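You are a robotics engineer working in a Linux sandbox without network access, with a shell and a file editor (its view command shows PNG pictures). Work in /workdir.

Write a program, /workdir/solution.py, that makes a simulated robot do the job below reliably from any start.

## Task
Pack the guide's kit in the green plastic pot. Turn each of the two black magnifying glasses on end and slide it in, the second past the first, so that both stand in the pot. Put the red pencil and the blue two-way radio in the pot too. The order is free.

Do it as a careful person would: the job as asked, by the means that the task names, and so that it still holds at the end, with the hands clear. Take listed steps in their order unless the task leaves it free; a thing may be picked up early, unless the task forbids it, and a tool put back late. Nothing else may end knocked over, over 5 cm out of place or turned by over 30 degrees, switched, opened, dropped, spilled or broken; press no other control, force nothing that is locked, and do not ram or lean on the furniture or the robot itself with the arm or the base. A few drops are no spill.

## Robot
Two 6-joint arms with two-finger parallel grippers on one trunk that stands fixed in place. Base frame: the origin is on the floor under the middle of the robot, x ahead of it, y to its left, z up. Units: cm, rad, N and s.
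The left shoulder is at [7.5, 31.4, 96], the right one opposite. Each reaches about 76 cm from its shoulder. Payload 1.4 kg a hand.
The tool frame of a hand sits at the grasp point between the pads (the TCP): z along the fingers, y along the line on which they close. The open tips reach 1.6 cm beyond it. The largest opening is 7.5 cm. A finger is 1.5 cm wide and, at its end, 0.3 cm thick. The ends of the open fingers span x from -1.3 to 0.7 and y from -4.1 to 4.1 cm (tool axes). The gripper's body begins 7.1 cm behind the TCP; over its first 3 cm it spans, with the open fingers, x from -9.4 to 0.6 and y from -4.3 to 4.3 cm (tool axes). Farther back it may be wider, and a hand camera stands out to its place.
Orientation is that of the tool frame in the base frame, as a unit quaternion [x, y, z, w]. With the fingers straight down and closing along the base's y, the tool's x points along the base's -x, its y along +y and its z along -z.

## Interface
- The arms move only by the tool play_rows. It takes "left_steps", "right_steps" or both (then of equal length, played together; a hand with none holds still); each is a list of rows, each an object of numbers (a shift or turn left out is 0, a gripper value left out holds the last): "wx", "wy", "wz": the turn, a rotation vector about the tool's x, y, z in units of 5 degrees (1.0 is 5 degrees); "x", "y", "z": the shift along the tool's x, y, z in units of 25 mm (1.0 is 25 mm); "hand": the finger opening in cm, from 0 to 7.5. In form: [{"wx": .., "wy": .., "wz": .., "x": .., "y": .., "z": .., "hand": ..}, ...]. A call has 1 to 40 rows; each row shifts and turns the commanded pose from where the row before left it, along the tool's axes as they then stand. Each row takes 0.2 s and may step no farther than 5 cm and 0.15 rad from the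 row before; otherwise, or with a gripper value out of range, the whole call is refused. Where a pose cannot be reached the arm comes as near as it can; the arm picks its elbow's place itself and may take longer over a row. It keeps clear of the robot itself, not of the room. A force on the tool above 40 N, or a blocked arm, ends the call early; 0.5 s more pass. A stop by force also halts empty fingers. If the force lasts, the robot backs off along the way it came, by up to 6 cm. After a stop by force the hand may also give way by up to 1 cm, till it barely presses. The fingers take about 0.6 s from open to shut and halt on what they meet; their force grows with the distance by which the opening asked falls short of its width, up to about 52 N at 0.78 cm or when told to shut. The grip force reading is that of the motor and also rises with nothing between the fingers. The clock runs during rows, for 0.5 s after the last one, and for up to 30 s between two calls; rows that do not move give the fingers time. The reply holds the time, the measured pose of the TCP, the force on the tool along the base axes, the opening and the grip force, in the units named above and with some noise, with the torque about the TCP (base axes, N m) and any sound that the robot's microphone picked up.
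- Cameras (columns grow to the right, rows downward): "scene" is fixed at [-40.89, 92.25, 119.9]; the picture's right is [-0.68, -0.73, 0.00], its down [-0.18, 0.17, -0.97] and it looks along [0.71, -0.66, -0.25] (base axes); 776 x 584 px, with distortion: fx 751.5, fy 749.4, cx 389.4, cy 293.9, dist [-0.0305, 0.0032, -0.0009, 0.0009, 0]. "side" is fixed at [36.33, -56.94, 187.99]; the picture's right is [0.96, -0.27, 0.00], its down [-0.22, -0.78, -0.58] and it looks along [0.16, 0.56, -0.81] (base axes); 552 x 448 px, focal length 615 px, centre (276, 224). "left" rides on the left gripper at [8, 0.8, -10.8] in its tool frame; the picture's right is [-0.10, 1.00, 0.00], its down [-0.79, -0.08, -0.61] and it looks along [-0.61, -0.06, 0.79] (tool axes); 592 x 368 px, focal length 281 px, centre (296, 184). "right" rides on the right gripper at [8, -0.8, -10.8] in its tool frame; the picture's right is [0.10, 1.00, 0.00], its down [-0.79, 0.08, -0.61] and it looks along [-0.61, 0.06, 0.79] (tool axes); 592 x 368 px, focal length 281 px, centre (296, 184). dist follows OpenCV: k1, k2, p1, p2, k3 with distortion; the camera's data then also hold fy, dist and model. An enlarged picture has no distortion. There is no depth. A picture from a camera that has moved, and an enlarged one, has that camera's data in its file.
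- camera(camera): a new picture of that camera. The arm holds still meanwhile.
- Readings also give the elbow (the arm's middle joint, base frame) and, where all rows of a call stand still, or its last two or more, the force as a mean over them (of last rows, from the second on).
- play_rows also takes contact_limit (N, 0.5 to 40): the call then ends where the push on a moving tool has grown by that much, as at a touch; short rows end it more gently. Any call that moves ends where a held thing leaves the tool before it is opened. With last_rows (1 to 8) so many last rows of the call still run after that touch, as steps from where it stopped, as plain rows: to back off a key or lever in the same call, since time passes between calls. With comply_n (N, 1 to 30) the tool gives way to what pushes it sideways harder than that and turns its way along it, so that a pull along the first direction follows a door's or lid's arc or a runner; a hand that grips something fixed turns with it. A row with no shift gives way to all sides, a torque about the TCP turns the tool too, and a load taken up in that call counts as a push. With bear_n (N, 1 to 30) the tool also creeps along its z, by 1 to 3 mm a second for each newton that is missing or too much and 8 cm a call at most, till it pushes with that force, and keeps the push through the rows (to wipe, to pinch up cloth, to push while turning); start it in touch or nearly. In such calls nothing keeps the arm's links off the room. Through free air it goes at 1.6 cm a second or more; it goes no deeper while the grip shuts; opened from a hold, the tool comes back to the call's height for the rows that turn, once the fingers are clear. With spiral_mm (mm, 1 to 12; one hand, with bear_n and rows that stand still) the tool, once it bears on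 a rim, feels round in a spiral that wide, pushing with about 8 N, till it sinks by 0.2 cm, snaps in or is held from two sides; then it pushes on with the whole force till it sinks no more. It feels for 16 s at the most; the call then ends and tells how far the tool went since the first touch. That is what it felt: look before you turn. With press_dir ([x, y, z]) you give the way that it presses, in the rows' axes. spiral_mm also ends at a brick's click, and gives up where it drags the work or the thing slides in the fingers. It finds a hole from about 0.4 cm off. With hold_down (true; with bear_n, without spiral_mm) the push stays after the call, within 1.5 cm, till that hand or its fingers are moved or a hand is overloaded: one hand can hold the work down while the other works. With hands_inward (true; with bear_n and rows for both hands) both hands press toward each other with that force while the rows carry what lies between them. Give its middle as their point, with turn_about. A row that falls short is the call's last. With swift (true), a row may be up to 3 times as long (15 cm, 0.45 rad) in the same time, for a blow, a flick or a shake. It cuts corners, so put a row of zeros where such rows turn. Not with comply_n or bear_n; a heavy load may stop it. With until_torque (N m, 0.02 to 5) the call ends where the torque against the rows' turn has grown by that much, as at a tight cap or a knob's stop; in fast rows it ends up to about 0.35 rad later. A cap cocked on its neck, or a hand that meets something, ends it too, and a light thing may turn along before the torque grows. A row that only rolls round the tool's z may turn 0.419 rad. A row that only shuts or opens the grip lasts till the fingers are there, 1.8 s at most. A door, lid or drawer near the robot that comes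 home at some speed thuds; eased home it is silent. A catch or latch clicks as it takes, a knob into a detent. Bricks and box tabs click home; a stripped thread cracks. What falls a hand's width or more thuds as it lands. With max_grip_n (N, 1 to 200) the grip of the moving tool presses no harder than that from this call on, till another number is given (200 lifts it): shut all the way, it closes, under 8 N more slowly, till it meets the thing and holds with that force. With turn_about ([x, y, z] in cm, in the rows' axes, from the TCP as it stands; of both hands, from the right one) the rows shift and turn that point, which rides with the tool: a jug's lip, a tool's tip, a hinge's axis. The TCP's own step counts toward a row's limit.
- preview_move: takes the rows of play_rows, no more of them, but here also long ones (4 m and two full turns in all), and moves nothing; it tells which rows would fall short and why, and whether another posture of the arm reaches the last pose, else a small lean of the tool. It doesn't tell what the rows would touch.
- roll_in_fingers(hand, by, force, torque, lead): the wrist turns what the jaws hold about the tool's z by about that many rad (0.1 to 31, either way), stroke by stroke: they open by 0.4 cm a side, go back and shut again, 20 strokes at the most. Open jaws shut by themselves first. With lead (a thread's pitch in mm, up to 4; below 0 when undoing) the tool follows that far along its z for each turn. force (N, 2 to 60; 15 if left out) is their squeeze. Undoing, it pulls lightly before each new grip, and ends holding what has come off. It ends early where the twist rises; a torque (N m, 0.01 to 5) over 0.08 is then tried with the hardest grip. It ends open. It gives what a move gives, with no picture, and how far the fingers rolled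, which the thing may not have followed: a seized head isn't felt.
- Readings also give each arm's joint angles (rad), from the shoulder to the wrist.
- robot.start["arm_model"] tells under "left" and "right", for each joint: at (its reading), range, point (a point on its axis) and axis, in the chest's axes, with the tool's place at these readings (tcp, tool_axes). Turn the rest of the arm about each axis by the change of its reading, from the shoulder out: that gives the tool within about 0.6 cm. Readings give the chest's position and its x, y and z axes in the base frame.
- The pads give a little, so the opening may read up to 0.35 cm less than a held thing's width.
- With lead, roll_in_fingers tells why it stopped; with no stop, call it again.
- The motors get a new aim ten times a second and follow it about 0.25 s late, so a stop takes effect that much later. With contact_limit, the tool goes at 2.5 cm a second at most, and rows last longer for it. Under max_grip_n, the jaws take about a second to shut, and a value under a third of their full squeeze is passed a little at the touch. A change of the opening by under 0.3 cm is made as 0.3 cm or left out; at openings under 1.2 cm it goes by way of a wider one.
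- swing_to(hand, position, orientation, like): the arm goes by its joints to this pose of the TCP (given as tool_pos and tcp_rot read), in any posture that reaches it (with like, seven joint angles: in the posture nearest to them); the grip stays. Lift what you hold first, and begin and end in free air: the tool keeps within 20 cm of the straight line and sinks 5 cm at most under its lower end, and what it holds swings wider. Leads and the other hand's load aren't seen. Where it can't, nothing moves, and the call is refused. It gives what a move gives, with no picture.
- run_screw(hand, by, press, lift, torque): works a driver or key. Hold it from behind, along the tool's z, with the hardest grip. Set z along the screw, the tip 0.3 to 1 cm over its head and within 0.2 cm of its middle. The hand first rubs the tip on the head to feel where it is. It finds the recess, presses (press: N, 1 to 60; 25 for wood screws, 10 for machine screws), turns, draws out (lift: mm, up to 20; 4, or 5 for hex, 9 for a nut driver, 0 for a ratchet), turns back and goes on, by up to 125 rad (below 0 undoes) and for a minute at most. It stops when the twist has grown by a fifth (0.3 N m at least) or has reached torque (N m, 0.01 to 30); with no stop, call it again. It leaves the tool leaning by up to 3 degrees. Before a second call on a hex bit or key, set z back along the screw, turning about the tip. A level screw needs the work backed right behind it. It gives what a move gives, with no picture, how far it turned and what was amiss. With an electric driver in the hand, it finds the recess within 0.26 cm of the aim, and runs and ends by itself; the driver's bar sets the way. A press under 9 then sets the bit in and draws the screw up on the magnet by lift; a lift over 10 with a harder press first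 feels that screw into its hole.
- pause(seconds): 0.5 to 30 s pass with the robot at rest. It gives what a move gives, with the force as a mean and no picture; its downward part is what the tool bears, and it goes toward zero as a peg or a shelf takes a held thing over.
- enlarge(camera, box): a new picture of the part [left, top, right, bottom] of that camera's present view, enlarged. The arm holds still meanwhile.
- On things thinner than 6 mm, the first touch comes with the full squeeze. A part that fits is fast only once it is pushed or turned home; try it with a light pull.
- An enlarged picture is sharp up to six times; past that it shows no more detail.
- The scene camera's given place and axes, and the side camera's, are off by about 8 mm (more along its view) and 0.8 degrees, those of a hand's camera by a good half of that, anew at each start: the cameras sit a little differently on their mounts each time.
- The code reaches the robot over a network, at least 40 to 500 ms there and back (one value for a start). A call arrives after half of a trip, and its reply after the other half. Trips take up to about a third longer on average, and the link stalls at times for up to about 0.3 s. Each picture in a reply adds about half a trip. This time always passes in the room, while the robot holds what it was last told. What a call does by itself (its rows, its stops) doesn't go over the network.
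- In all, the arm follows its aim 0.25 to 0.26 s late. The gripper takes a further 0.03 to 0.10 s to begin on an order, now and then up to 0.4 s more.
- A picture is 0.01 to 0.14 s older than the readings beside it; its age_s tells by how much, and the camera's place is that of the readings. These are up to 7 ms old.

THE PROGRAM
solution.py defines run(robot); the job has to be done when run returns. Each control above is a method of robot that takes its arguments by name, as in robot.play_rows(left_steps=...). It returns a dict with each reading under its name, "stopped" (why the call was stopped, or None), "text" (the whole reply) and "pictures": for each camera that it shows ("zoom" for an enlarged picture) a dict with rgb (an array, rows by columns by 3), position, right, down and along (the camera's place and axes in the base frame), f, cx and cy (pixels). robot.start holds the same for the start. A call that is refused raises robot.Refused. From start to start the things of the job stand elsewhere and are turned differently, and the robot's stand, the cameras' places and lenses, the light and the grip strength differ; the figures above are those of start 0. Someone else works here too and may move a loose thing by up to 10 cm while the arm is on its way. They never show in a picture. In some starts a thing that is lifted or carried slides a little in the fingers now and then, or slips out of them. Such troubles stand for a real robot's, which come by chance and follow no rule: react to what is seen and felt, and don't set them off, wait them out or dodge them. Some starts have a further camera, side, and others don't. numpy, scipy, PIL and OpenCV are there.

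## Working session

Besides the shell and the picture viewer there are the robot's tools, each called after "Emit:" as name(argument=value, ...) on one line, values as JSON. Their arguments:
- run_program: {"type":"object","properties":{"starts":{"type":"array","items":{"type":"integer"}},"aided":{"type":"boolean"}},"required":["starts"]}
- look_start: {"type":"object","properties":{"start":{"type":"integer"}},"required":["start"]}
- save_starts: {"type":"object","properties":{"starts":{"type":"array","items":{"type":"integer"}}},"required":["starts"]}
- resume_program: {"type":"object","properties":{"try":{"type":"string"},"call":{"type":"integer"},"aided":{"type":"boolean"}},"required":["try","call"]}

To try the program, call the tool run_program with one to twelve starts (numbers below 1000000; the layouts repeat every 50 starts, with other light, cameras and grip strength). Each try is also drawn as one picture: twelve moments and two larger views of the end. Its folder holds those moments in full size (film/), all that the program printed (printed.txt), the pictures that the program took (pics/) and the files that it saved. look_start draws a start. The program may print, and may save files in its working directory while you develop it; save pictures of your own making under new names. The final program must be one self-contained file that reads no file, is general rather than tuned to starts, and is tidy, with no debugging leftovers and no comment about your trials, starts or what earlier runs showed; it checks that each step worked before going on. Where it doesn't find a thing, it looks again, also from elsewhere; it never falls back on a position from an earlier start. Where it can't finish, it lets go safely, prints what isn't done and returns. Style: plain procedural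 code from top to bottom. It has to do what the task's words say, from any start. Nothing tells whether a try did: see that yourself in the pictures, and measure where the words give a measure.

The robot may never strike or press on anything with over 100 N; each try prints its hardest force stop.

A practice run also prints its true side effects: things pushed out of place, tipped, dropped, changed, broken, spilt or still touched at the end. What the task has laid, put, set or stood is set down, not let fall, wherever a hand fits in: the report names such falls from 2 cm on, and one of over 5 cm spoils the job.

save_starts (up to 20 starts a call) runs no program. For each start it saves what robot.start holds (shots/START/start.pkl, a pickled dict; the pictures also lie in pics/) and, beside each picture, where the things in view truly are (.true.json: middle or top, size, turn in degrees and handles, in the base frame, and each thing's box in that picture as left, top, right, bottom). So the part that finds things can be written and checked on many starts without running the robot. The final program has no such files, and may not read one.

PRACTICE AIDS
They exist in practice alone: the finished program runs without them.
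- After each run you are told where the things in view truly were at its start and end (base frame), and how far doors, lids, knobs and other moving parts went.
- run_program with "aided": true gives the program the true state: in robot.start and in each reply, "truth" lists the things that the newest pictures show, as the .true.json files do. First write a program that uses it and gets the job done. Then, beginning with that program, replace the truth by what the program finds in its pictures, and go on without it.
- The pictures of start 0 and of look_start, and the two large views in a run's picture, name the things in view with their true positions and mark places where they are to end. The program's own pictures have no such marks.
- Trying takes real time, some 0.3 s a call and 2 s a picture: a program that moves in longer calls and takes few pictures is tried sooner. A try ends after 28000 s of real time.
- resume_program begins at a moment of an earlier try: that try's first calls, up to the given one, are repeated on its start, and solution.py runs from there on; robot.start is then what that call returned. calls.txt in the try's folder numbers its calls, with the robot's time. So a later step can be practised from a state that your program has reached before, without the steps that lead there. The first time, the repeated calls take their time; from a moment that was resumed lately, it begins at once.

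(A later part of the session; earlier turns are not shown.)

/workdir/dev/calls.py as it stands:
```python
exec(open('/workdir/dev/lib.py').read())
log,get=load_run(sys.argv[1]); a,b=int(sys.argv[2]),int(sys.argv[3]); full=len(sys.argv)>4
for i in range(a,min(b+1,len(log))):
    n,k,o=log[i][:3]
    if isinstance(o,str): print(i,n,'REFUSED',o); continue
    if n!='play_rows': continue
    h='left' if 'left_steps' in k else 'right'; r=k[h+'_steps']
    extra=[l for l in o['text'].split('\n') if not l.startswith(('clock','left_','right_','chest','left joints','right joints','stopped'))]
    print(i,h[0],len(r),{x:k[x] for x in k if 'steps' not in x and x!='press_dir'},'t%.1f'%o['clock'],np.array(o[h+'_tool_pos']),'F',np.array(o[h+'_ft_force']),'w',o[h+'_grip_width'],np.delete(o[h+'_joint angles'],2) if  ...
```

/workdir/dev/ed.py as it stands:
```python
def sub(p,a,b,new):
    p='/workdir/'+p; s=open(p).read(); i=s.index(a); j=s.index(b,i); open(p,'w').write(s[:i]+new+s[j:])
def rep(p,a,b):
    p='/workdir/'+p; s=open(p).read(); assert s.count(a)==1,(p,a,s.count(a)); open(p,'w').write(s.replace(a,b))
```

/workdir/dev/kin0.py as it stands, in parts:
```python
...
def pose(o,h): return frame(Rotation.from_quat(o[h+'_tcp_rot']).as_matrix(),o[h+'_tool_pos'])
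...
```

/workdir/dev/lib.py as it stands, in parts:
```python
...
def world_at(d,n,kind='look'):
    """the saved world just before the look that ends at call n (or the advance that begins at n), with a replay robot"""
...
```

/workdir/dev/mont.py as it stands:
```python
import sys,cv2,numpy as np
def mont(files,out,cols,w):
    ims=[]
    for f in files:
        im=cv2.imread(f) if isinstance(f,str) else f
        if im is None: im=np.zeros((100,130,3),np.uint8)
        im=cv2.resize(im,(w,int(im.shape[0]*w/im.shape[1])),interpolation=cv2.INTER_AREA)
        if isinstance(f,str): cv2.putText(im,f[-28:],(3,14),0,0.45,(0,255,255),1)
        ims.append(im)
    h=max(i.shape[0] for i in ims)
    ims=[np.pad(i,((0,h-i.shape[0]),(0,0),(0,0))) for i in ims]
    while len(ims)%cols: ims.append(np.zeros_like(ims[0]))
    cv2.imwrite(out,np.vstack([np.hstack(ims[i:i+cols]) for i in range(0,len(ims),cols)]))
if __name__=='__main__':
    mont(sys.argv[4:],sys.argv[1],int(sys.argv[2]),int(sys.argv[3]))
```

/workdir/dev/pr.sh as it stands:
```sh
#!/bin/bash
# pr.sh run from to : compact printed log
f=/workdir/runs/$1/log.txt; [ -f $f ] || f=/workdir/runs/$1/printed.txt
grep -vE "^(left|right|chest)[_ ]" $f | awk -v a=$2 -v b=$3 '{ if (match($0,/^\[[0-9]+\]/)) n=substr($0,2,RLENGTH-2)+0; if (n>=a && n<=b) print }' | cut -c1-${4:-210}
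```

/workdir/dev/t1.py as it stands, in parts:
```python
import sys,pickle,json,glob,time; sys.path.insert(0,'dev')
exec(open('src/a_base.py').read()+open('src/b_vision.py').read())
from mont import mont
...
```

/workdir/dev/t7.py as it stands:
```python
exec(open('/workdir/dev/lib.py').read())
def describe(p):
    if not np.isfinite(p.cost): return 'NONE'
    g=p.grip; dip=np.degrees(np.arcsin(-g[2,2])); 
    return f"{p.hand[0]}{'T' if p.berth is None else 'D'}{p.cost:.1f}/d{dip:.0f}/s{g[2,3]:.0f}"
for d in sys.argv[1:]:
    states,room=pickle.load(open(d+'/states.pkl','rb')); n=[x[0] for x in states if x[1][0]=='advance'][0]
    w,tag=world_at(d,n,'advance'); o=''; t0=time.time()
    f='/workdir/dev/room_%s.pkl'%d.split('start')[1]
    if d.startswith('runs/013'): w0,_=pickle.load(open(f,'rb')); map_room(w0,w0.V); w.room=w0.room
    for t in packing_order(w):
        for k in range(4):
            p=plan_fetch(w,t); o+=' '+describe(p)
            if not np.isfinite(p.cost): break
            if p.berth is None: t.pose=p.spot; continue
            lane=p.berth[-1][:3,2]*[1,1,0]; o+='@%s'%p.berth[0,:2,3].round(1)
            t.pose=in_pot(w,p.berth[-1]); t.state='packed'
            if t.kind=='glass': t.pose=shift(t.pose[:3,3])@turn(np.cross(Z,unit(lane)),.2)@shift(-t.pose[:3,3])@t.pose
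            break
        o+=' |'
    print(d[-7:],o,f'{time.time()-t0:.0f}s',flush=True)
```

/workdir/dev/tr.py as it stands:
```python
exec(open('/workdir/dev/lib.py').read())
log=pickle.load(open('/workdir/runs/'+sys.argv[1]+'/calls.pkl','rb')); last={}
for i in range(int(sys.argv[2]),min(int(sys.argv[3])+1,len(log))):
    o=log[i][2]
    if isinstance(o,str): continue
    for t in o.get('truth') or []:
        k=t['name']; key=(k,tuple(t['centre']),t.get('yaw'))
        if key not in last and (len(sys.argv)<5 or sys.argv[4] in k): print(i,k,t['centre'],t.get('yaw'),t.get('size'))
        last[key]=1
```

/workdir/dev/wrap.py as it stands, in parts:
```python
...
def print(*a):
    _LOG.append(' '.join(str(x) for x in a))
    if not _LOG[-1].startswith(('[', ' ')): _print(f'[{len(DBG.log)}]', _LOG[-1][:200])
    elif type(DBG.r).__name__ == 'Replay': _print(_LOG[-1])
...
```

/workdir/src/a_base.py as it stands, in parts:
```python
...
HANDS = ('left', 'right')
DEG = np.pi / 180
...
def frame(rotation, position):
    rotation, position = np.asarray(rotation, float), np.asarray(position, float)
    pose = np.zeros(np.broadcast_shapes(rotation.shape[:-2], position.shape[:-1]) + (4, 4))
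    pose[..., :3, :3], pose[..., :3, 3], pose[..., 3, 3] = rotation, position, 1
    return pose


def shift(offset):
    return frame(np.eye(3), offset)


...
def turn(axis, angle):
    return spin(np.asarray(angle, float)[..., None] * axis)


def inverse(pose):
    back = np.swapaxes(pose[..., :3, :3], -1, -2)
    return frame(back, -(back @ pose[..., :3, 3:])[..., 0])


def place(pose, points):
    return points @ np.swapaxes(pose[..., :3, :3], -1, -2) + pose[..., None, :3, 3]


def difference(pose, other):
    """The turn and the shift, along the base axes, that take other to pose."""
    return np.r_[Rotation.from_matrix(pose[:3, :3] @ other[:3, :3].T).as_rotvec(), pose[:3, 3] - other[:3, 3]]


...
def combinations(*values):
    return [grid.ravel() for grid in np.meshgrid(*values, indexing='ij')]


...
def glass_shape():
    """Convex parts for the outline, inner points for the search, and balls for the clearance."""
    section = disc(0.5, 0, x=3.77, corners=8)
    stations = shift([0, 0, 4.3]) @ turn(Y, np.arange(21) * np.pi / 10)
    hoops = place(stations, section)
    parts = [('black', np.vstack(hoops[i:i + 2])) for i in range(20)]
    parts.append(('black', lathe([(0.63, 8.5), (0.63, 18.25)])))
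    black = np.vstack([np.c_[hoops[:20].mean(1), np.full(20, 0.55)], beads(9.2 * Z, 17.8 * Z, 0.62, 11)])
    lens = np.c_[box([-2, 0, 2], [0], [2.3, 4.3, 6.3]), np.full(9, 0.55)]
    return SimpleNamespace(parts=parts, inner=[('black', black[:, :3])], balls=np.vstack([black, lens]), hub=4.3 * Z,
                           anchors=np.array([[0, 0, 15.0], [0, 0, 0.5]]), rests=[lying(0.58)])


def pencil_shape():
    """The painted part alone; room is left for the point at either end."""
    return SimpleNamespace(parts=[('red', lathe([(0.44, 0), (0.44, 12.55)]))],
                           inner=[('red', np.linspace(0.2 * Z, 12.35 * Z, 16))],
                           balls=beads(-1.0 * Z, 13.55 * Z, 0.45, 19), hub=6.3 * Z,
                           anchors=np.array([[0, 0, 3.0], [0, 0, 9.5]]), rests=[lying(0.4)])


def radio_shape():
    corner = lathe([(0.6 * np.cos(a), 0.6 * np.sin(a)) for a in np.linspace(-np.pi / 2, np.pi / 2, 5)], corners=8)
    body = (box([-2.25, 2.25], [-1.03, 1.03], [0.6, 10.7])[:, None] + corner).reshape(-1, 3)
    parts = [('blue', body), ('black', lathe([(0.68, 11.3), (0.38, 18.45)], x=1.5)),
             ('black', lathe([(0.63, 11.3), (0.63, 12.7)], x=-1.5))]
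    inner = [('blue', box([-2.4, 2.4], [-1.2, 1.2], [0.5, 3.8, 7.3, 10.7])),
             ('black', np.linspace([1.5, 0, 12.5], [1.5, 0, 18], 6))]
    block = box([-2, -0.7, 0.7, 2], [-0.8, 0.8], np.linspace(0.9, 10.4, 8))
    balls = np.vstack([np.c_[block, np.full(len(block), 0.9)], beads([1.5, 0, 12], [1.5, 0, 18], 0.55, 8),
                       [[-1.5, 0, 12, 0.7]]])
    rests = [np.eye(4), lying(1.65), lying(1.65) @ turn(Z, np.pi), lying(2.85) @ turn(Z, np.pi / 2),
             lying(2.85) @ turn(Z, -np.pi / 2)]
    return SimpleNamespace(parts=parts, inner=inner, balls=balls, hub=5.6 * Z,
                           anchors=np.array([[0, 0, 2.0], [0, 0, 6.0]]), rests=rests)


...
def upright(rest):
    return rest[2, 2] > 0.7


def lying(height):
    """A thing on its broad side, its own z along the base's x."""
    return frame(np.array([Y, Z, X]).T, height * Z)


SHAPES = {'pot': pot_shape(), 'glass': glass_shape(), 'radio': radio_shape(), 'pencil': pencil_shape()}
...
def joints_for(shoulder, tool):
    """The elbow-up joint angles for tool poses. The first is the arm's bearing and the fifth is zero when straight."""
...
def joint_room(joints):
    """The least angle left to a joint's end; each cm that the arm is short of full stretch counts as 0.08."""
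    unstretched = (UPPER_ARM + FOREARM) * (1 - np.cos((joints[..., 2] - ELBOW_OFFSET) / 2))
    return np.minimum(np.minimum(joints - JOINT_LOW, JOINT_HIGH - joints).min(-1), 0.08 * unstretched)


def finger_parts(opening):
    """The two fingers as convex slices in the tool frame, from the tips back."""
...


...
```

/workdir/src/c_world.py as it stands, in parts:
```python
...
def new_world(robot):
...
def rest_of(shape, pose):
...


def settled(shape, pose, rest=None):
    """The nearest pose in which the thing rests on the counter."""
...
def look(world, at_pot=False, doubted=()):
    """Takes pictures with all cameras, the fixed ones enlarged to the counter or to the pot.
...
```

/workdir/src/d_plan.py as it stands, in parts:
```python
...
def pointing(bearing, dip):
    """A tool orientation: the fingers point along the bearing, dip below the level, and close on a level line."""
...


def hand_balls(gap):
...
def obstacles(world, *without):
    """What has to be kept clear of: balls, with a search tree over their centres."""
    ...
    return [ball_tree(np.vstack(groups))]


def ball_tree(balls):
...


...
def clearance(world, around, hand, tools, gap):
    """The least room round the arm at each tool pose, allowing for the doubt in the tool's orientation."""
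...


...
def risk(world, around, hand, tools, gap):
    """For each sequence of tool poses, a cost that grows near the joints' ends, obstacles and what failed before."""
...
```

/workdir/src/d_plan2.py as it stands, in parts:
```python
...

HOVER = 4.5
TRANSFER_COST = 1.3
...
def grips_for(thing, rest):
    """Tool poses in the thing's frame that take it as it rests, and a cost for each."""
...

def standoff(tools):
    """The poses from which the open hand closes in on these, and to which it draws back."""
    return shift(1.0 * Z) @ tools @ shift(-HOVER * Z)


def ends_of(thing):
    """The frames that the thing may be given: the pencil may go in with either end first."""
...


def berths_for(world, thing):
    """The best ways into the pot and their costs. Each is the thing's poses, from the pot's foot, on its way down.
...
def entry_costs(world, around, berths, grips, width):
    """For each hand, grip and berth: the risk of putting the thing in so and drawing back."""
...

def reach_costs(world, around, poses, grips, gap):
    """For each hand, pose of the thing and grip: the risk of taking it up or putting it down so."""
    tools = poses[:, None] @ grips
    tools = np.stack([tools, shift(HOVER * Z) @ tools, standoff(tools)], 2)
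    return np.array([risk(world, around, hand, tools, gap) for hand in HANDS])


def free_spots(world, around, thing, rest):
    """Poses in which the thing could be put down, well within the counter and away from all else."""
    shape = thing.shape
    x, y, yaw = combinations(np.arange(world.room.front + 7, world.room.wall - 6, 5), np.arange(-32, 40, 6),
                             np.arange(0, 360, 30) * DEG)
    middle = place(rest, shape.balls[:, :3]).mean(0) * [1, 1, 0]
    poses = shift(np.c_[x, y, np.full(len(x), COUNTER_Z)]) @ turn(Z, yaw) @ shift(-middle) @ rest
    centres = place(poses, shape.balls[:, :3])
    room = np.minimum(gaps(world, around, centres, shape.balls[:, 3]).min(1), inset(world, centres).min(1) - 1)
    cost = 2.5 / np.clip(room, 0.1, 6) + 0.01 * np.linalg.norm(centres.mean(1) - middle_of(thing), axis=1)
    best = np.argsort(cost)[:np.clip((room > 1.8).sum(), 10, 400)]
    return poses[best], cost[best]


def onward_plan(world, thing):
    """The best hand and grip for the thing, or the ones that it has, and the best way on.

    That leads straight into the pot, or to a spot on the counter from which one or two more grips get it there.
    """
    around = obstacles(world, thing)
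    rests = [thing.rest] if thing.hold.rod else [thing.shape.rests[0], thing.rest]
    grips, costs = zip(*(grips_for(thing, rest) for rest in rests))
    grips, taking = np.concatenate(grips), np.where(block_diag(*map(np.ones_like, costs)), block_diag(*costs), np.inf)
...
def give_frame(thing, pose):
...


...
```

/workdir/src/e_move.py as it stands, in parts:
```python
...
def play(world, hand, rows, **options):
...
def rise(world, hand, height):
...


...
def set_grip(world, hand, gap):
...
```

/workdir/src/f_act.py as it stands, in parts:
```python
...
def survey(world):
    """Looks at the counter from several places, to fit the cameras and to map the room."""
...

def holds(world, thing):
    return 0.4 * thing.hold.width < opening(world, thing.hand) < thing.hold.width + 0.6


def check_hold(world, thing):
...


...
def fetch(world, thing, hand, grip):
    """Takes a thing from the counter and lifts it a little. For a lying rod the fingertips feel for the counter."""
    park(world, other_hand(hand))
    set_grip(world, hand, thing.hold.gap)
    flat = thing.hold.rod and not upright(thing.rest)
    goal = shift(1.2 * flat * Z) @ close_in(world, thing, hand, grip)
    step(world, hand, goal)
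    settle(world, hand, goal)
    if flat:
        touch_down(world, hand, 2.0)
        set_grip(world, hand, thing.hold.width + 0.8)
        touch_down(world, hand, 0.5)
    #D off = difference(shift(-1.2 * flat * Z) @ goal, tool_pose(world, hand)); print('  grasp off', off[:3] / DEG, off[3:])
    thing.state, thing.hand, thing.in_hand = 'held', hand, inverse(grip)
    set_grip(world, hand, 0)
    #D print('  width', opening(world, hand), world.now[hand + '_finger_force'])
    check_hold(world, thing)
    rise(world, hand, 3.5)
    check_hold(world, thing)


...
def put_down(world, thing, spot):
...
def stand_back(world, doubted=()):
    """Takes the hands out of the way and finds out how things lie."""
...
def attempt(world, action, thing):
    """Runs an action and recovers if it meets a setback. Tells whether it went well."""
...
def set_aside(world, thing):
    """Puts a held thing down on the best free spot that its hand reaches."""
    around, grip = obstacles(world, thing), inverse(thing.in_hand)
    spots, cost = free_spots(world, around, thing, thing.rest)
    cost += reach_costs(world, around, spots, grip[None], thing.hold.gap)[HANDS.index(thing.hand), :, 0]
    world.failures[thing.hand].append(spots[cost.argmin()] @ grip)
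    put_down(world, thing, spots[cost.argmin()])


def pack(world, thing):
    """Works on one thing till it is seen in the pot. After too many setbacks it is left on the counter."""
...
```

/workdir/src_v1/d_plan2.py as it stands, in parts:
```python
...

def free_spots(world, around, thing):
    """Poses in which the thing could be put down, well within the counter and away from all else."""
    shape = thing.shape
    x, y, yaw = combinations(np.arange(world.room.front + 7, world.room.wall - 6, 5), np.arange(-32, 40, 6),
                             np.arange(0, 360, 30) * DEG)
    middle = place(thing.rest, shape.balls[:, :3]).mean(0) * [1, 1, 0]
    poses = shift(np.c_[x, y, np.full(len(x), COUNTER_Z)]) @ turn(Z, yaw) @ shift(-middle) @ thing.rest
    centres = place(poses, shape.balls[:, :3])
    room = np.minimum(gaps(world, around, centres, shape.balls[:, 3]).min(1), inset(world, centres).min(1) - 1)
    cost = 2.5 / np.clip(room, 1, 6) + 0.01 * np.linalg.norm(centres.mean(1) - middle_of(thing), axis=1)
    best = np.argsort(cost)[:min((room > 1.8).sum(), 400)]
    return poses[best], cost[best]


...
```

```bash
cd /workdir && cat dev/build.py dev/main_survey.py && cat > dev/main_lying.py <<'E'


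def run(robot):
    world = new_world(robot)
    survey(world)
    radio = world.things[4]
    rng = np.random.default_rng(int(abs(radio.pose[0, 3]) * 1000))
    while radio.state != 'held':
        attempt(world, advance, radio)
    grip = inverse(radio.in_hand)
    around = obstacles(world, radio)
    spots, cost = free_spots(world, around, radio, radio.shape.rests[1])
    spots = shift(spots[:, :3, 3] * [1, 1, 0] + [0, 0, 72.5]) @ frame(spots[:, :3, :3], np.zeros(3)) @ turn(X, 50 * DEG)
    spots[spots[:, 2, 2] < 0] = spots[spots[:, 2, 2] < 0] @ turn(X, -100 * DEG)
    cost = cost + reach_costs(world, around, spots, grip[None], 5.0)[HANDS.index(radio.hand), :, 0] + rng.random(len(cost))
    attempt(world, lambda w, t: put_down(w, t, spots[cost.argmin()]), radio)
    stand_back(world)
    print('radio axes up', radio.pose[2, :3].round(2))
    pack(world, radio)
    print('radio', radio.state)
E
python3 dev/build.py dbg dev/main_lying.py
```

```text
import sys,glob,re
s=''.join(open(f).read() for f in sorted(glob.glob('/workdir/src/*.py')))
if len(sys.argv)>1:
    s=re.sub(r'(?m)^(\s*)#D ',r'\1',s)
    for f in sys.argv[2:]: s+='\n'+open(f).read()
    s+=open('/workdir/dev/wrap.py').read()
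else:
    s=re.sub(r'(?m)^\s*#D .*\n','',s).rstrip()+'\n'
compile(s,'solution.py','exec')
open('/workdir/solution.py','w').write(s); print(len(s.splitlines()),'lines')

def run(robot):
    world = new_world(robot)
    survey(world)
    dev_state(world, ('advance', 'radio'))
    print('WALL', world.room.wall, [t.name for t in world.things if t.pose is None])
    if TOUCH:
        around = obstacles(world)
        for y in (-32, -26, -38, -20):
            goal = shift([world.room.wall - 5, y, 96]) @ pointing(0, 15 * DEG)
            if np.isfinite(risk(world, around, 'right', goal[None, None], 1.0))[0]: break
        set_grip(world, 'right', 0)
        travel(world, 'right', goal)
        look(world)
        play(world, 'right', [{'z': 0.0}] * 25, bear_n=3, press_dir=read_pose(world.now, 'right')[0, :3].tolist())
        tip = place(tool_pose(world, 'right'), np.vstack(finger_parts(0)))[:, 0].max()
        print('TIP', round(tip, 1), 'wall', world.room.wall, world.now['right_ft_force'])
TOUCH = True
1716 lines
```

Emit:
run_program(starts=[13,18,19,20], aided=true)

```text
start 13: the program ran to its end; ended at 174 s after 115 calls; force stops 0; side effects: none; picture: runs/015_start13/film.png
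truly, at the start (base frame, cm): magnifying glass middle [40.4, 24.6, 70.6], turned 120.0 degrees; plastic plant pot middle [57.9, -10.7, 76.0], turned -89.0 degrees; magnifying glass middle [37.9, 4.2, 70.6], turned 144.0 degrees; coloured pencil middle [38.6, -12.2, 70.4], turned -93.0 degrees; two-way radio middle [47.5, -29.9, 79.2], turned 40.0 degrees; award certificate stand middle [56.0, 50.3, 92.0], turned -88.0 degrees; computer mouse middle [40.2, 50.3, 71.9], turned -60.0 degrees
truly, at the end (base frame, cm): magnifying glass middle [40.4, 24.6, 70.6], turned 120.0 degrees; plastic plant pot middle [57.9, -10.7, 76.0], turned -89.0 degrees; magnifying glass middle [37.9, 4.2, 70.6], turned 144.0 degrees; coloured pencil middle [38.6, -12.2, 70.4], turned -93.0 degrees; two-way radio middle [60.9, 27.1, 71.7], turned -13.0 degrees; award certificate stand middle [56.0, 50.3, 92.0], turned -88.0 degrees; computer mouse middle [40.2, 50.3, 71.9], turned -60.0 degrees
truly, parts that move: magnifier cupboard door turns from 0 (shut) to 100 (open) degrees: 0 at the start, 0 to 0 on the way, 0 at the end
[47] radio axes up [-0.  1.  0.]
[83] Setback: the radio cannot be reached
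[88] Setback: the radio cannot be reached
[92] Setback: the radio cannot be reached
[96] Setback: the radio cannot be reached
[100] Setback: the radio cannot be reached
[104] Setback: the radio cannot be reached
[108] Setback: the radio cannot be reached
[112] Setback: the radio cannot be reached
[116] radio counter
real 482 cpu 55

start 18: the program ran to its end; ended at 100 s after 82 calls; force stops 0; side effects: none; picture: runs/015_start18/film.png
truly, at the start (base frame, cm): magnifying glass middle [55.1, 37.4, 70.6], turned 180.0 degrees; plastic plant pot middle [62.5, 8.5, 76.0], turned 82.0 degrees; magnifying glass middle [48.5, 11.4, 70.6], turned -90.0 degrees; coloured pencil middle [45.3, -14.6, 70.4], turned -8.0 degrees; two-way radio middle [58.6, -8.9, 79.2], turned 42.0 degrees; computer mouse middle [50.2, 58.3, 71.9], turned -60.0 degrees; award certificate stand middle [66.0, 58.3, 92.0], turned -88.0 degrees
truly, at the end (base frame, cm): magnifying glass middle [55.1, 37.4, 70.6], turned 180.0 degrees; plastic plant pot middle [62.5, 8.5, 76.0], turned 82.0 degrees; magnifying glass middle [48.5, 11.4, 70.6], turned -90.0 degrees; coloured pencil middle [45.3, -14.6, 70.4], turned -8.0 degrees; two-way radio middle [63.3, -12.6, 71.7], turned 34.0 degrees
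[51] radio axes up [0. 1. 0.]
[51] Setback: the radio cannot be reached
[55] Setback: the radio cannot be reached
[59] Setback: the radio cannot be reached
[63] Setback: the radio cannot be reached
[67] Setback: the radio cannot be reached
[71] Setback: the radio cannot be reached
[75] Setback: the radio cannot be reached
[79] Setback: the radio cannot be reached
[83] radio counter
real 280 cpu 40

start 19: the program ran to its end; ended at 171 s after 130 calls; force stops 0; side effects: none; picture: runs/015_start19/film.png
truly, at the start (base frame, cm): magnifying glass middle [52.4, 36.3, 70.6], turned -42.0 degrees; plastic plant pot middle [62.2, 12.7, 76.0], turned 126.0 degrees; magnifying glass middle [41.2, 12.8, 70.6], turned -107.0 degrees; coloured pencil middle [41.3, -5.6, 70.4], turned -67.0 degrees; two-way radio middle [54.0, -19.6, 79.2], turned 159.0 degrees; computer mouse middle [45.2, 63.4, 71.9], turned -60.0 degrees; award certificate stand middle [61.0, 63.4, 92.0], turned -88.0 degrees
truly, at the end (base frame, cm): magnifying glass middle [52.4, 36.3, 70.6], turned -42.0 degrees; plastic plant pot middle [62.2, 12.7, 76.0], turned 126.0 degrees; magnifying glass middle [41.2, 12.8, 70.6], turned -107.0 degrees; coloured pencil middle [41.3, -5.6, 70.4], turned -67.0 degrees; two-way radio middle [60.2, 13.4, 79.6], turned 72.0 degrees
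truly, parts that move: binocular cupboard door turns from 0 (shut) to 100 (open) degrees: 0 at the start, 0 to 0 on the way, 0 at the end
[54] radio axes up [-0.  1. -0.]
[131] radio packed
real 473 cpu 35

start 20: the program ran to its end; ended at 297 s after 231 calls; force stops 0; side effects: none; picture: runs/015_start20/film.png
truly, at the start (base frame, cm): magnifying glass middle [55.7, 34.5, 70.6], turned -159.0 degrees; plastic plant pot middle [64.9, 4.2, 76.0], turned -166.0 degrees; magnifying glass middle [48.5, 15.8, 70.6], turned -90.0 degrees; coloured pencil middle [48.4, -8.5, 70.4], turned -63.0 degrees; two-way radio middle [66.1, -26.6, 79.2], turned -82.0 degrees; computer mouse middle [50.2, 62.7, 71.9], turned -60.0 degrees
truly, at the end (base frame, cm): magnifying glass middle [55.7, 34.5, 70.6], turned -159.0 degrees; plastic plant pot middle [64.9, 4.2, 76.0], turned -166.0 degrees; magnifying glass middle [48.5, 15.8, 70.6], turned -90.0 degrees; coloured pencil middle [48.4, -8.5, 70.4], turned -63.0 degrees; two-way radio middle [63.1, 3.0, 79.7], turned -58.0 degrees
truly, parts that move: binocular cupboard door turns from 0 (shut) to 100 (open) degrees: 0 at the start, 0 to 0 on the way, 0 at the end
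[55] radio axes up [-0.  1. -0.]
[109] Setback: stopped in row 25 (right hand): the held thing left the tool; the commanded pose is now the measured one
[174] Setback: stopped in row 4 (left hand): the held thing left the tool; the commanded pose is now the measured one
[232] radio packed
real 844 cpu 60
```

```bash
cd /workdir && for s in 13 18 19 20; do grep -h "PLAN\|Setback" runs/015_start$s/log.txt | cut -c1-120 | head -14; echo; done; cat > dev/t15.py <<'E'
exec(open('/workdir/dev/lib.py').read())
for d,n in (('runs/015_start13',47),('runs/015_start13',83),('runs/015_start18',51)):
    w,_=world_at(d,n,'advance'); t=w.things[4]; give_frame(t,t.pose); around=obstacles(w,t)
    print(d,n,'wall',w.room.wall,'foot',t.pose[:3,3],'axis',t.pose[:3,2])
    g,c=grips_for(t,t.rest); tools=settled(t.shape,t.pose,t.rest)@g
    for h in HANDS:
        T=np.stack([tools,shift(HOVER*Z)@tools,standoff(tools)],1)
        sl=joint_room(joints_for(w.shoulder[h],T)).min(-1); cl=clearance(w,around,h,T,t.hold.gap).min(-1)
        print(h,'slack',sl[:30].round(2),'\n  clear',cl[:30].round(1))
E
python3 dev/t15.py
```

```text
[13] PLAN radio counter right insert at [-2.  -0.7] cost 1.1 dip 30 s 15.3
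[47] PLAN radio counter left transfer [59. 22.] cost 4.3 dip 30 s 8.1
[63] PLAN radio held left transfer [59. 22.] cost 3.7 dip 30 s 8.1
[83] PLAN radio counter NONE
Setback: the radio cannot be reached
[88] PLAN radio counter NONE
Setback: the radio cannot be reached
[92] PLAN radio counter NONE
Setback: the radio cannot be reached
[96] PLAN radio counter NONE
Setback: the radio cannot be reached
[100] PLAN radio counter NONE
Setback: the radio cannot be reached
[104] PLAN radio counter NONE

[13] PLAN radio counter left insert at [-2.   0.7] cost 1.1 dip 30 s 15.3
[51] PLAN radio counter NONE
Setback: the radio cannot be reached
[55] PLAN radio counter NONE
Setback: the radio cannot be reached
[59] PLAN radio counter NONE
Setback: the radio cannot be reached
[63] PLAN radio counter NONE
Setback: the radio cannot be reached
[67] PLAN radio counter NONE
Setback: the radio cannot be reached
[71] PLAN radio counter NONE
Setback: the radio cannot be reached
[75] PLAN radio counter NONE

[13] PLAN radio counter left insert at [-1.6 -1.4] cost 1.2 dip 20 s 15.3
[54] PLAN radio counter right transfer [ 49. -14.] cost 4.0 dip 30 s 8.1
[65] PLAN radio held right transfer [ 49. -14.] cost 3.4 dip 30 s 8.1
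[81] PLAN radio counter left insert at [-2.   0.7] cost 1.1 dip 30 s 15.3
[98] PLAN radio held left insert at [-2.   0.7] cost 0.5 dip 30 s 15.3

[13] PLAN radio counter right insert at [-1.9 -1.1] cost 1.2 dip 20 s 15.3
[55] PLAN radio counter right transfer [ 55. -13.] cost 8.2 dip -18 s 7.9
[72] PLAN radio held right transfer [ 55. -13.] cost 7.4 dip -18 s 7.9
[91] PLAN radio counter right transfer [ 55. -20.] cost 4.0 dip 30 s 8.1
[108] PLAN radio held right transfer [ 55. -20.] cost 3.5 dip 30 s 8.1
Setback: stopped in row 25 (right hand): the held thing left the tool; the commanded pose is now the measured one
[116] PLAN radio counter right transfer [ 55. -20.] cost 4.2 dip 24 s 8.1
[137] PLAN radio held right transfer [ 55. -20.] cost 3.5 dip 24 s 8.1
[153] PLAN radio counter left insert at [-1.9 -1.1] cost 1.2 dip 20 s 15.3
[172] PLAN radio held left insert at [-1.9 -1.1] cost 0.5 dip 20 s 15.3
Setback: stopped in row 4 (left hand): the held thing left the tool; the commanded pose is now the measured one
[182] PLAN radio counter right insert at [-1.9 -1.1] cost 1.2 dip 20 s 15.3
[199] PLAN radio held right insert at [-1.9 -1.1] cost 0.5 dip 20 s 15.3

runs/015_start13 47 wall 66.8 foot [54.68 29.62 71.77] axis [-0.12 -0.99  0.  ]
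left slack [0.26 0.09 0.32 0.16 0.36 0.23 0.38 0.29 0.39 0.33 0.39 0.36 0.38 0.38 0.36 0.39 0.32 0.39 0.27 0.38 0.22 0.35 0.15 0.31 0.07 0.26 0.05 0.2  0.05 0.12] 
  clear [-4.5 -5.3 -2.5 -4.7 -2.  -5.3 -2.8 -5.  -3.2 -4.  -2.7 -2.  -1.6  0.2  0.1  1.7  1.4  2.4  2.3  2.4  2.2  2.4  1.9  2.4  1.4  2.4  0.4  2.4 -0.7  2.4]
right slack [-0.66 -0.26 -0.61 -0.18 -0.57 -0.1  -0.53 -0.02 -0.5   0.05 -0.47  0.05 -0.44  0.05 -0.42  0.05 -0.4   0.05 -0.39  0.05 -0.39  0.05 -0.4   0.05 -0.41  0.05 -0.43  0.05
 -0.45  0.05] 
  clear [-4.4 -3.8 -2.3 -4.3 -2.  -4.3 -2.8 -4.3 -3.2 -3.5 -2.7 -1.4 -1.6  0.5  0.1  1.7  1.4  2.4  2.3  2.4  2.2  2.4  1.9  2.4  1.4  2.4  0.4  2.4 -0.7  2.4]
runs/015_start13 83 wall 66.8 foot [58.96 18.13 71.65] axis [0.23 0.97 0.  ]
left slack [0.05 0.05 0.05 0.05 0.05 0.05 0.05 0.05 0.05 0.05 0.05 0.05 0.05 0.05 0.05 0.05 0.05 0.05 0.05 0.05 0.05 0.05 0.05 0.05 0.05 0.05 0.05 0.05 0.04 0.02] 
  clear [-1.1 -0.7 -1.7  0.4 -2.1  0.3 -2.4 -0.3 -2.6 -0.7 -2.7 -1.2 -2.7 -2.5 -2.8 -3.  -3.8 -2.1 -5.4 -2.1 -5.5 -2.  -5.1 -2.3 -5.4 -4.3 -5.4 -5.4 -5.6 -5.3]
right slack [ 0.05 -0.56  0.05 -0.53  0.05 -0.51  0.05 -0.5   0.05 -0.49  0.05 -0.49  0.05 -0.5   0.05 -0.51  0.05 -0.53  0.05 -0.55  0.05 -0.58 -0.03 -0.61 -0.11 -0.64 -0.19 -0.67
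 -0.27 -0.71] 
  clear [-0.9 -0.7 -1.2  0.4 -1.4  0.4 -1.7  0.3 -1.9  0.2 -2.1 -1.2 -2.3 -2.5 -2.8 -3.  -3.1 -1.7 -4.3 -1.6 -4.1 -1.8 -4.1 -1.9 -3.7 -3.9 -3.5 -4.2 -3.6 -4.2]
runs/015_start18 51 wall 76.8 foot [ 68.77 -20.09  71.6 ] axis [-0.56  0.83  0.01]
left slack [-0.86 -0.3  -0.84 -0.22 -0.81 -0.14 -0.79 -0.06 -0.77  0.03 -0.75  0.05 -0.74  0.05 -0.72  0.05 -0.72  0.05 -0.71  0.05 -0.71  0.05 -0.72  0.05 -0.73  0.05 -0.74  0.05
 -0.76  0.05] 
  clear [ 0.1 -1.6  0.5 -0.7  1.1 -0.3  1.7 -0.   2.4  0.4  3.2  0.9  3.6  1.5  3.3  2.1  3.   2.5  2.5  2.9  1.9  3.4  1.5  3.6  1.2  2.7  0.4  2.3 -0.7  2.4]
right slack [-0.12 -0.04 -0.05  0.02  0.01  0.05  0.05  0.05  0.05  0.05  0.05  0.05  0.05  0.05  0.05  0.05  0.05  0.05  0.05  0.05  0.05  0.05  0.05  0.05  0.05  0.05  0.05  0.05
  0.05  0.05] 
  clear [ 0.1 -1.6  0.5 -0.7  1.1 -0.3  1.7 -0.   2.4  0.4  3.2  0.9  3.6  1.5  3.3  2.1  3.   2.5  2.5  2.9  1.9  3.4  1.5  3.6  1.2  2.7  0.4  2.3 -0.7  2.4]
```

```bash
cd /workdir && bash dev/pr.sh 015_start13 60 84 250 | sed 's/gla[^ ]*\( [-0-9. ]*)\)\?//g; s/pen\/c[^ ]*//' | cut -c1-150; python3 dev/calls.py runs/015_start13 60 80 | cut -c1-140; python3 dev/tr.py 015_start13 58 84 radio; python3 dev/tr.py 014_start17 128 152 radio | tail -3;  python3 dev/tr.py 014_start2 180 202 | tail -4; python3 dev/show.py 015_start13 260 68 83
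```

```text
[63] PLAN radio held left transfer [59. 22.] cost 3.7 dip 30 s 8.1
[68] look pot/c:sc9si9ri9([57.9,-10.7],-89.0)    rad/h:le7(0.2 0.2 0.7) err [-3 -1  0] [ 0  2 -3]
  step lag [-0.3  0.1 -1.5]
[83] look pot/c:sc9si9ri9([57.9,-10.7],-89.0)    rad/c:sc9le9ri9 err [-3 -1  1] [ 0  2 -3]
[83] PLAN radio counter NONE
Setback: the radio cannot be reached
60 l 1 {} t92.7 [53.73 21.83 71.82] F [ 2.8 -1.5 -0.1] w 7.5  
61 l 1 {} t94.3 [53.68 21.86 71.8 ] F [-1.1 -0.6  1.7] w 5.76  
62 l 3 {} t95.6 [52.98 21.99 73.75] F [ 5.6 -3.3 -4.7] w 5.76  
63 l 39 {} t106.3 [58.39 21.58 82.32] F [-8.   5.6  0.9] w 5.76  
68 l 2 {} t110.2 [59.51 21.   82.42] F [-9.6  6.1  0.1] w 5.76  
69 l 1 {} t111.2 [59.36 20.97 80.85] F [ 4.6 -4.2 -4.7] w 5.76  
70 l 1 {} t112.1 [59.49 20.98 81.85] F [ 7.  -4.9 -5.1] w 5.76  
71 l 3 {} t113.6 [59.78 20.84 80.27] F [ 6.  -3.6 -2.2] w 5.76  
72 l 1 {} t114.6 [59.28 21.06 78.65] F [-2.9  1.1 -0.1] w 5.76  
73 l 1 {} t115.5 [59.52 20.94 78.77] F [-7.2  4.  -0.6] w 5.76  
74 l 10 {'bear_n': 3} t118.3 [60.01 20.84 78.26] F [-3.4  1.6  2.8] w 5.76  
75 l 1 {} t119.7 [60.16 20.79 78.06] F [-4.9  2.6  1.8] w 6.06  
76 l 1 {} t120.7 [60.29 20.79 78.02] F [-5.5  3.8  2.4] w 6.87  
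77 l 1 {} t121.8 [60.28 20.79 78.02] F [-3.7  2.1  2. ] w 7.47  
78 l 5 {} t123.5 [58.31 18.71 81.85] F [ 2.2 -1.3 -1.1] w 7.47  
58 two-way radio [53.4, 20.4, 71.7] 174.0 [5.8, 3.4, 18.5]
62 two-way radio [52.8, 20.6, 73.5] 174.0 [5.8, 3.4, 18.5]
63 two-way radio [57.7, 22.2, 83.5] -32.0 [5.8, 3.4, 18.5]
68 two-way radio [58.9, 21.6, 83.6] -30.0 [5.8, 3.4, 18.5]
69 two-way radio [58.8, 21.6, 81.9] -30.0 [5.8, 3.4, 18.5]
70 two-way radio [58.9, 21.6, 82.9] -30.0 [5.8, 3.4, 18.5]
71 two-way radio [59.2, 21.5, 81.4] -30.0 [5.8, 3.4, 18.5]
72 two-way radio [58.7, 21.8, 79.8] -30.0 [5.8, 3.4, 18.5]
73 two-way radio [59.0, 21.7, 79.9] -30.0 [5.8, 3.4, 18.5]
74 two-way radio [59.5, 21.6, 79.5] -30.0 [5.8, 3.4, 18.5]
75 two-way radio [59.9, 21.7, 79.4] -29.0 [5.8, 3.4, 18.5]
76 two-way radio [60.6, 21.8, 79.2] -30.0 [5.8, 3.4, 18.5]
77 two-way radio [60.9, 27.1, 71.7] -13.0 [5.8, 3.4, 18.5]
141 two-way radio [60.7, -10.9, 79.4] -106.0 [5.8, 3.4, 18.5]
142 two-way radio [60.6, -10.9, 79.4] -106.0 [5.8, 3.4, 18.5]
143 two-way radio [53.3, -8.9, 79.3] -107.0 [5.8, 3.4, 18.5]
186 binocular cupboard door [31.9, -21.4, 35.5] None None
191 coloured pencil [46.5, -30.4, 70.4] 57.0 [1.0, 14.0, 0.8]
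192 coloured pencil [45.8, -30.2, 73.2] 57.0 [1.0, 14.0, 0.8]
194 coloured pencil [45.7, -25.6, 70.4] 52.0 [1.0, 14.0, 0.8]
```

View /workdir/dev/m1.png

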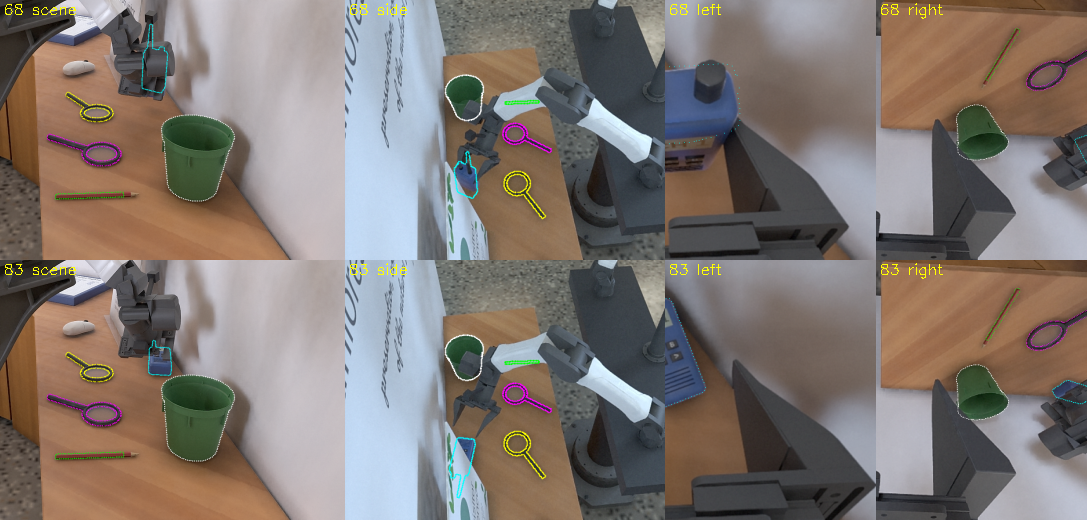

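```bash
cd /workdir && python3 - <<'E'
exec(open('dev/ed.py').read())
A='src/a_base.py'; P='src/d_plan2.py'; F='src/f_act.py'
rep(A,'''    """Convex parts for the outline, inner points for the search, and balls for the clearance."""
''','''    """Convex parts for the outline, inner points for the search, balls for the clearance, and how it is held.

    Each thing is held by its rod: at one of the holds, best first, where it has this width; the fingers come at gap.
    """
''')
rep(A,'''anchors=np.array([[0, 0, 15.0], [0, 0, 0.5]]), rests=[lying(0.58)])''','''anchors=np.array([[0, 0, 15.0], [0, 0, 0.5]]), rests=[lying(0.58)],
                           holds=np.outer([15.0, 16.3, 12.0], Z), width=1.2, gap=3.2)''')
rep(A,'''anchors=np.array([[0, 0, 3.0], [0, 0, 9.5]]), rests=[lying(0.4)])''','''anchors=np.array([[0, 0, 3.0], [0, 0, 9.5]]), rests=[lying(0.4)],
                           holds=np.outer([11.5, 7.0], Z), width=0.8, gap=3.2)''')
rep(A,'''anchors=np.array([[0, 0, 2.0], [0, 0, 6.0]]), rests=rests)''','''anchors=np.array([[0, 0, 2.0], [0, 0, 6.0]]), rests=rests,
                           holds=np.outer([15.2, 16.6], Z) + 1.5 * X, width=1.0, gap=5.0)''')
sub(P,'HOVER = 4.5','def standoff','''HOVER, HANG = 4.5, 18.0
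TRANSFER_COST = 1.3


def grips_for(shape, rest):
    """Tool poses in the thing's frame that take it as it rests, and a cost for each."""
    if upright(rest):
        hold, bearing, dip, flip = combinations(range(len(shape.holds)), np.arange(0, 360, 15) * DEG,
                                                np.arange(0, 91, 10) * DEG, [0, 1])
        cost = 0.3 * flip + 0.4 * np.abs(dip - 35 * DEG)
    else:
        hold, tilt, dip, flip = combinations(range(len(shape.holds)), np.arange(-24, 25, 6) * DEG,
                                             np.arange(-42, 43, 6) * DEG, [0, 1])
        bearing = np.arctan2(-rest[2, 1], -rest[2, 0]) + tilt
        cost = 7 * tilt ** 2 + 0.3 * dip ** 2
    grips = shift(shape.holds[hold]) @ pointing(bearing, dip) @ turn(Z, flip * np.pi)
    tools = rest @ grips
    tips = np.vstack(finger_parts(shape.width + 0.3))
    spare = place(tools, tips)[..., 2].min(1) / np.maximum(-tools[:, 2, 2], 1e-3)
    grips = grips @ shift(np.minimum(spare, -0.2)[:, None] * Z)
    hand, (tree, sizes) = hand_balls(shape.gap), ball_tree(shape.balls)
    distance, nearest = tree.query(place(grips, hand[:, :3]))
    clear = (distance - sizes[nearest] - hand[:, 3]).min(1) > 0
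    return grips[clear], (cost + 0.15 * hold)[clear]


def has_fallen(thing):
    return thing.kind == 'radio' and not upright(thing.rest)


def hanging(grips, rest):
    """The grips once the thing, lifted from this rest, has swung round the fingers till it nearly hangs straight."""
    axis, up = grips[..., 2, :3], (rest @ grips)[..., 2, :3]
    swing = np.arctan2(np.cross(up, axis)[..., 1], (up * axis * [1, 0, 1]).sum(-1))
    return grips @ turn(Y, 0.9 * swing)


''')
sub(P,'def reach_costs','def free_spots','''def reach_costs(world, around, poses, grips, gap, lift=HOVER):
    """For each hand, pose of the thing and grip: the risk of taking it up or putting it down so."""
    tools = poses[:, None] @ grips
    tools = np.stack([tools, shift(lift * Z) @ tools, standoff(tools)], 2)
    return np.array([risk(world, around, hand, tools, gap) for hand in HANDS])


''')
rep(P,'''def free_spots(world, around, thing, rest):
    """Poses in which the thing could be put down, well within the counter and away from all else."""
    shape = thing.shape
''','''def free_spots(world, around, thing):
    """Poses in which the thing could be put down, well within the counter and away from all else."""
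    shape, rest = thing.shape, proper_rest(thing)
''')
rep(P,'def hanging(','''def proper_rest(thing):
    return thing.shape.rests[0] if has_fallen(thing) else thing.rest


def hanging(''')
s=open(P).read(); s=s[:s.index('def onward_plan')]+'''def first_grips(world, around, thing):
    """The grips that the thing has or can be given now, what they are once it is lifted, and their cost by hand."""
    if thing.state == 'held':
        grips = inverse(thing.in_hand)[None]
        return grips, grips, np.array([[0 if hand == thing.hand else np.inf] for hand in HANDS])
    grips, cost = grips_for(thing.shape, thing.rest)
    lies, lift = settled(thing.shape, thing.pose, thing.rest), HANG if has_fallen(thing) else HOVER
    cost = cost + reach_costs(world, around, lies[None], grips, thing.shape.gap, lift)[:, 0]
    best = cheapest(cost, 200)
    return grips[best], hanging(grips[best], thing.rest) if has_fallen(thing) else grips[best], cost[:, best]


def cheapest(costs, count):
    """The columns that are among the cheapest few in any row."""
    return np.unique(np.argsort(costs)[:, :count])


def onward_plan(world, thing):
    """The best hand and grip for the thing, or the ones that it has, and the best way on.

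    That leads straight into the pot, or to a spot on the counter from which one or two more grips get it there.
    """
    shape, around = thing.shape, obstacles(world, thing)
    grips, carried, first = first_grips(world, around, thing)
    berths, berth_cost = berths_for(world, thing)
    total = first[..., None] + entry_costs(world, around, berths, carried, shape.width) + berth_cost
    h, g, b = np.unravel_index(total.argmin(), total.shape)
    plan = SimpleNamespace(cost=total[h, g, b], hand=HANDS[h], grip=grips[g], berth=berths[b], spot=None)
    if plan.cost < first.min() + TRANSFER_COST + 1.5:
        return plan
    later, taking = grips_for(shape, proper_rest(thing))
    entry = (entry_costs(world, around, berths, later, shape.width) + berth_cost).min(2)
    useful = cheapest(np.vstack([entry + taking, taking]), 16)
    spots, spot_cost = free_spots(world, around, thing)
    reach, onward = reach_costs(world, around, spots, later[useful], shape.gap), entry[:, useful]
    for _ in range(2):
        worth = spot_cost + TRANSFER_COST + (reach + taking[useful] + onward[:, None]).min((0, 2))
        onward = np.minimum(onward, (reach + worth[:, None]).min(1))
    useful = cheapest(first, 14)
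    total = first[:, None, useful] + reach_costs(world, around, spots, carried[useful], shape.gap) + worth[:, None]
    h, p, g = np.unravel_index(total.argmin(), total.shape)
    if total[h, p, g] < plan.cost:
        plan = SimpleNamespace(cost=total[h, p, g], hand=HANDS[h], grip=grips[useful[g]], berth=None, spot=spots[p])
    return plan


def plan_fetch(world, thing):
    """The best plan for a thing on the counter. The thing is given the frame that the plan is for."""
    plans = []
    for pose in ends_of(thing):
        thing.pose, thing.rest = pose, rest_of(thing.shape, pose)
        plans.append((onward_plan(world, thing), thing.pose, thing.rest))
    plan, thing.pose, thing.rest = min(plans, key=lambda entry: entry[0].cost)
    return plan
'''
open(P,'w').write(s)
s=open(F).read().replace('thing.hold.width','thing.shape.width').replace('thing.hold.gap','thing.shape.gap'); open(F,'w').write(s)
rep(F,'flat = thing.hold.rod and not upright(thing.rest)','flat = not upright(thing.rest)')
rep(F,'''For a lying rod the fingertips feel for the counter''','''If it lies, the fingertips feel for the counter''')
rep(F,'''    set_grip(world, hand, 0)
''','''    play(world, hand, [{'hand': 0.0}], max_grip_n=LIGHT_GRIP if has_fallen(thing) else FULL_GRIP)
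''')
rep(F,'''    rise(world, hand, 3.5)
    check_hold(world, thing)
''','''    if has_fallen(thing):
        swing_upright(world, thing)
    else:
        rise(world, hand, 3.5)
    check_hold(world, thing)


def swing_upright(world, thing):
    """Lifts a fallen radio by its lightly held antenna, so that it comes to hang from it, and then grips it firmly."""
    with suppress(Setback):
        rise(world, thing.hand, HANG)
    play(world, thing.hand, [{'hand': 0.0}], max_grip_n=FULL_GRIP)
    thing.in_hand, thing.rest = inverse(hanging(inverse(thing.in_hand), thing.rest)), proper_rest(thing)
    check_hold(world, thing)
    #D before = thing.in_hand
    look(world)
    #D print('  swung', difference(thing.in_hand, before)[:3] / DEG, 'axis', thing.pose[:3, 2])
''')
rep(F,'''def holds(world, thing):''','''LIGHT_GRIP, FULL_GRIP = 10, 200


def holds(world, thing):''')
rep(F,'free_spots(world, around, thing, thing.rest)','free_spots(world, around, thing)')
rep('dev/main_lying.py','''    spots, cost = free_spots(world, around, radio, radio.shape.rests[1])
''','''    rests, radio.shape.rests, radio.rest = radio.shape.rests, radio.shape.rests[1:], radio.shape.rests[1]
    spots, cost = free_spots(world, around, radio)
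    radio.shape.rests, radio.rest = rests, rests[0]
''')
s=open('dev/t7.py').read().replace("if d.startswith('runs/013')","if d.startswith('runs/013')"); open('dev/t7.py','w').write(s)
E
grep -n "\.hold\b\|give_frame\|block_diag\|hold_on" src/*.py; sed -i '/block_diag/d' src/a_base.py
cat > dev/t15.py <<'E'
exec(open('/workdir/dev/lib.py').read())
for d,n in (('runs/015_start13',47),('runs/015_start13',83),('runs/015_start18',51),('runs/015_start19',54),('runs/015_start20',55)):
    w,_=world_at(d,n,'advance'); t=w.things[4]; t0=time.time(); p=plan_fetch(w,t)
    tool=settled(t.shape,t.pose,t.rest)@p.grip
    print(d,n,p.hand,'%.1f'%p.cost,p.spot is None or p.spot[:2,3],'fingers',tool[:3,2],'hang axis',(tool@inverse(hanging(p.grip,t.rest)))[:3,2],'%.1fs'%(time.time()-t0))
for k in ('glass','pencil','radio'): print(k,[len(grips_for(SHAPES[k],r)[0]) for r in SHAPES[k].rests])
E
python3 dev/t15.py; (python3 dev/t7.py runs/013_start{0,1,12,15,16,17} > /tmp/a.txt & python3 dev/t7.py runs/013_start{25,27,30,39,44,47} > /tmp/b.txt; wait; cat /tmp/a.txt /tmp/b.txt | sed 's/@\[[^]]*\]//g')
```

```text
src/a_base.py:11:from scipy.linalg import block_diag
runs/015_start13 47 right 3.5 True fingers [ 0.38  0.63 -0.68] hang axis [-0.42 -0.11  0.9 ] 0.1s
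runs/015_start13 83 left inf True fingers [ 0.45  0.5  -0.74] hang axis [-0.36  0.24  0.9 ] 2.2s
runs/015_start18 51 right 5.1 [ 54.   -13.86] fingers [ 0.54 -0.35 -0.77] hang axis [-0.34 -0.04  0.94] 2.1s
runs/015_start19 54 right 4.0 [ 49.07 -13.88] fingers [ 0.28  0.14 -0.95] hang axis [-0.14 -0.07  0.99] 2.4s
runs/015_start20 55 right 4.4 [ 54.88 -20.07] fingers [ 0.55 -0.22 -0.8 ] hang axis [ 0.08 -0.17  0.98] 1.9s
glass [740]
pencil [537]
radio [954, 437, 437, 474, 394]
_start0  lD1.1/d-0/s15 | lT3.9/d-0/s15 lD1.1/d-0/s15 | lD2.4/d-0/s17 | lD1.7/d18/s12 | 7s
_start1  lD1.1/d-0/s15 | lD1.3/d-6/s15 | rD1.1/d30/s15 | rD1.5/d12/s12 | 6s
start12  rD1.5/d18/s15 | lT4.1/d-24/s15 lD1.2/d-6/s15 | rD2.0/d10/s15 | rD1.8/d-0/s12 | 8s
start15  lD1.1/d6/s15 | lT4.2/d-42/s14 lD1.1/d6/s15 | rD1.2/d20/s15 | rD1.3/d24/s12 | 9s
start16  rT4.6/d-30/s14 rD1.3/d-0/s15 | lT4.6/d24/s15 rD1.3/d-0/s15 | rD1.1/d30/s15 | rD1.6/d6/s12 | 8s
start17  lD1.1/d-0/s15 | lD1.1/d-0/s15 | lD1.2/d20/s15 | rD2.9/d-0/s12 | 7s
start25  rD1.1/d6/s15 | lD1.1/d-0/s15 | rD1.1/d30/s15 | rD1.4/d12/s12 | 6s
start27  lD1.1/d18/s15 | lT4.0/d-18/s15 lD1.1/d12/s15 | rD1.2/d40/s15 | rD1.6/d12/s12 | 13s
start30  lD1.1/d6/s15 | lD1.2/d6/s15 | rD1.9/d20/s15 | rD1.4/d24/s12 | 5s
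start39  lD1.1/d6/s15 | lT4.1/d-36/s14 lD1.1/d6/s15 | rD1.9/d10/s15 | rD1.3/d18/s12 | 12s
start44  lD1.4/d-6/s15 | lD3.1/d18/s15 | rD1.2/d20/s15 | rT4.2/d-0/s12 rD1.3/d18/s12 | 11s
start47  rD1.4/d-6/s15 | rD4.0/d24/s17 | rD1.5/d10/s15 | rD1.5/d6/s12 | 8s
```

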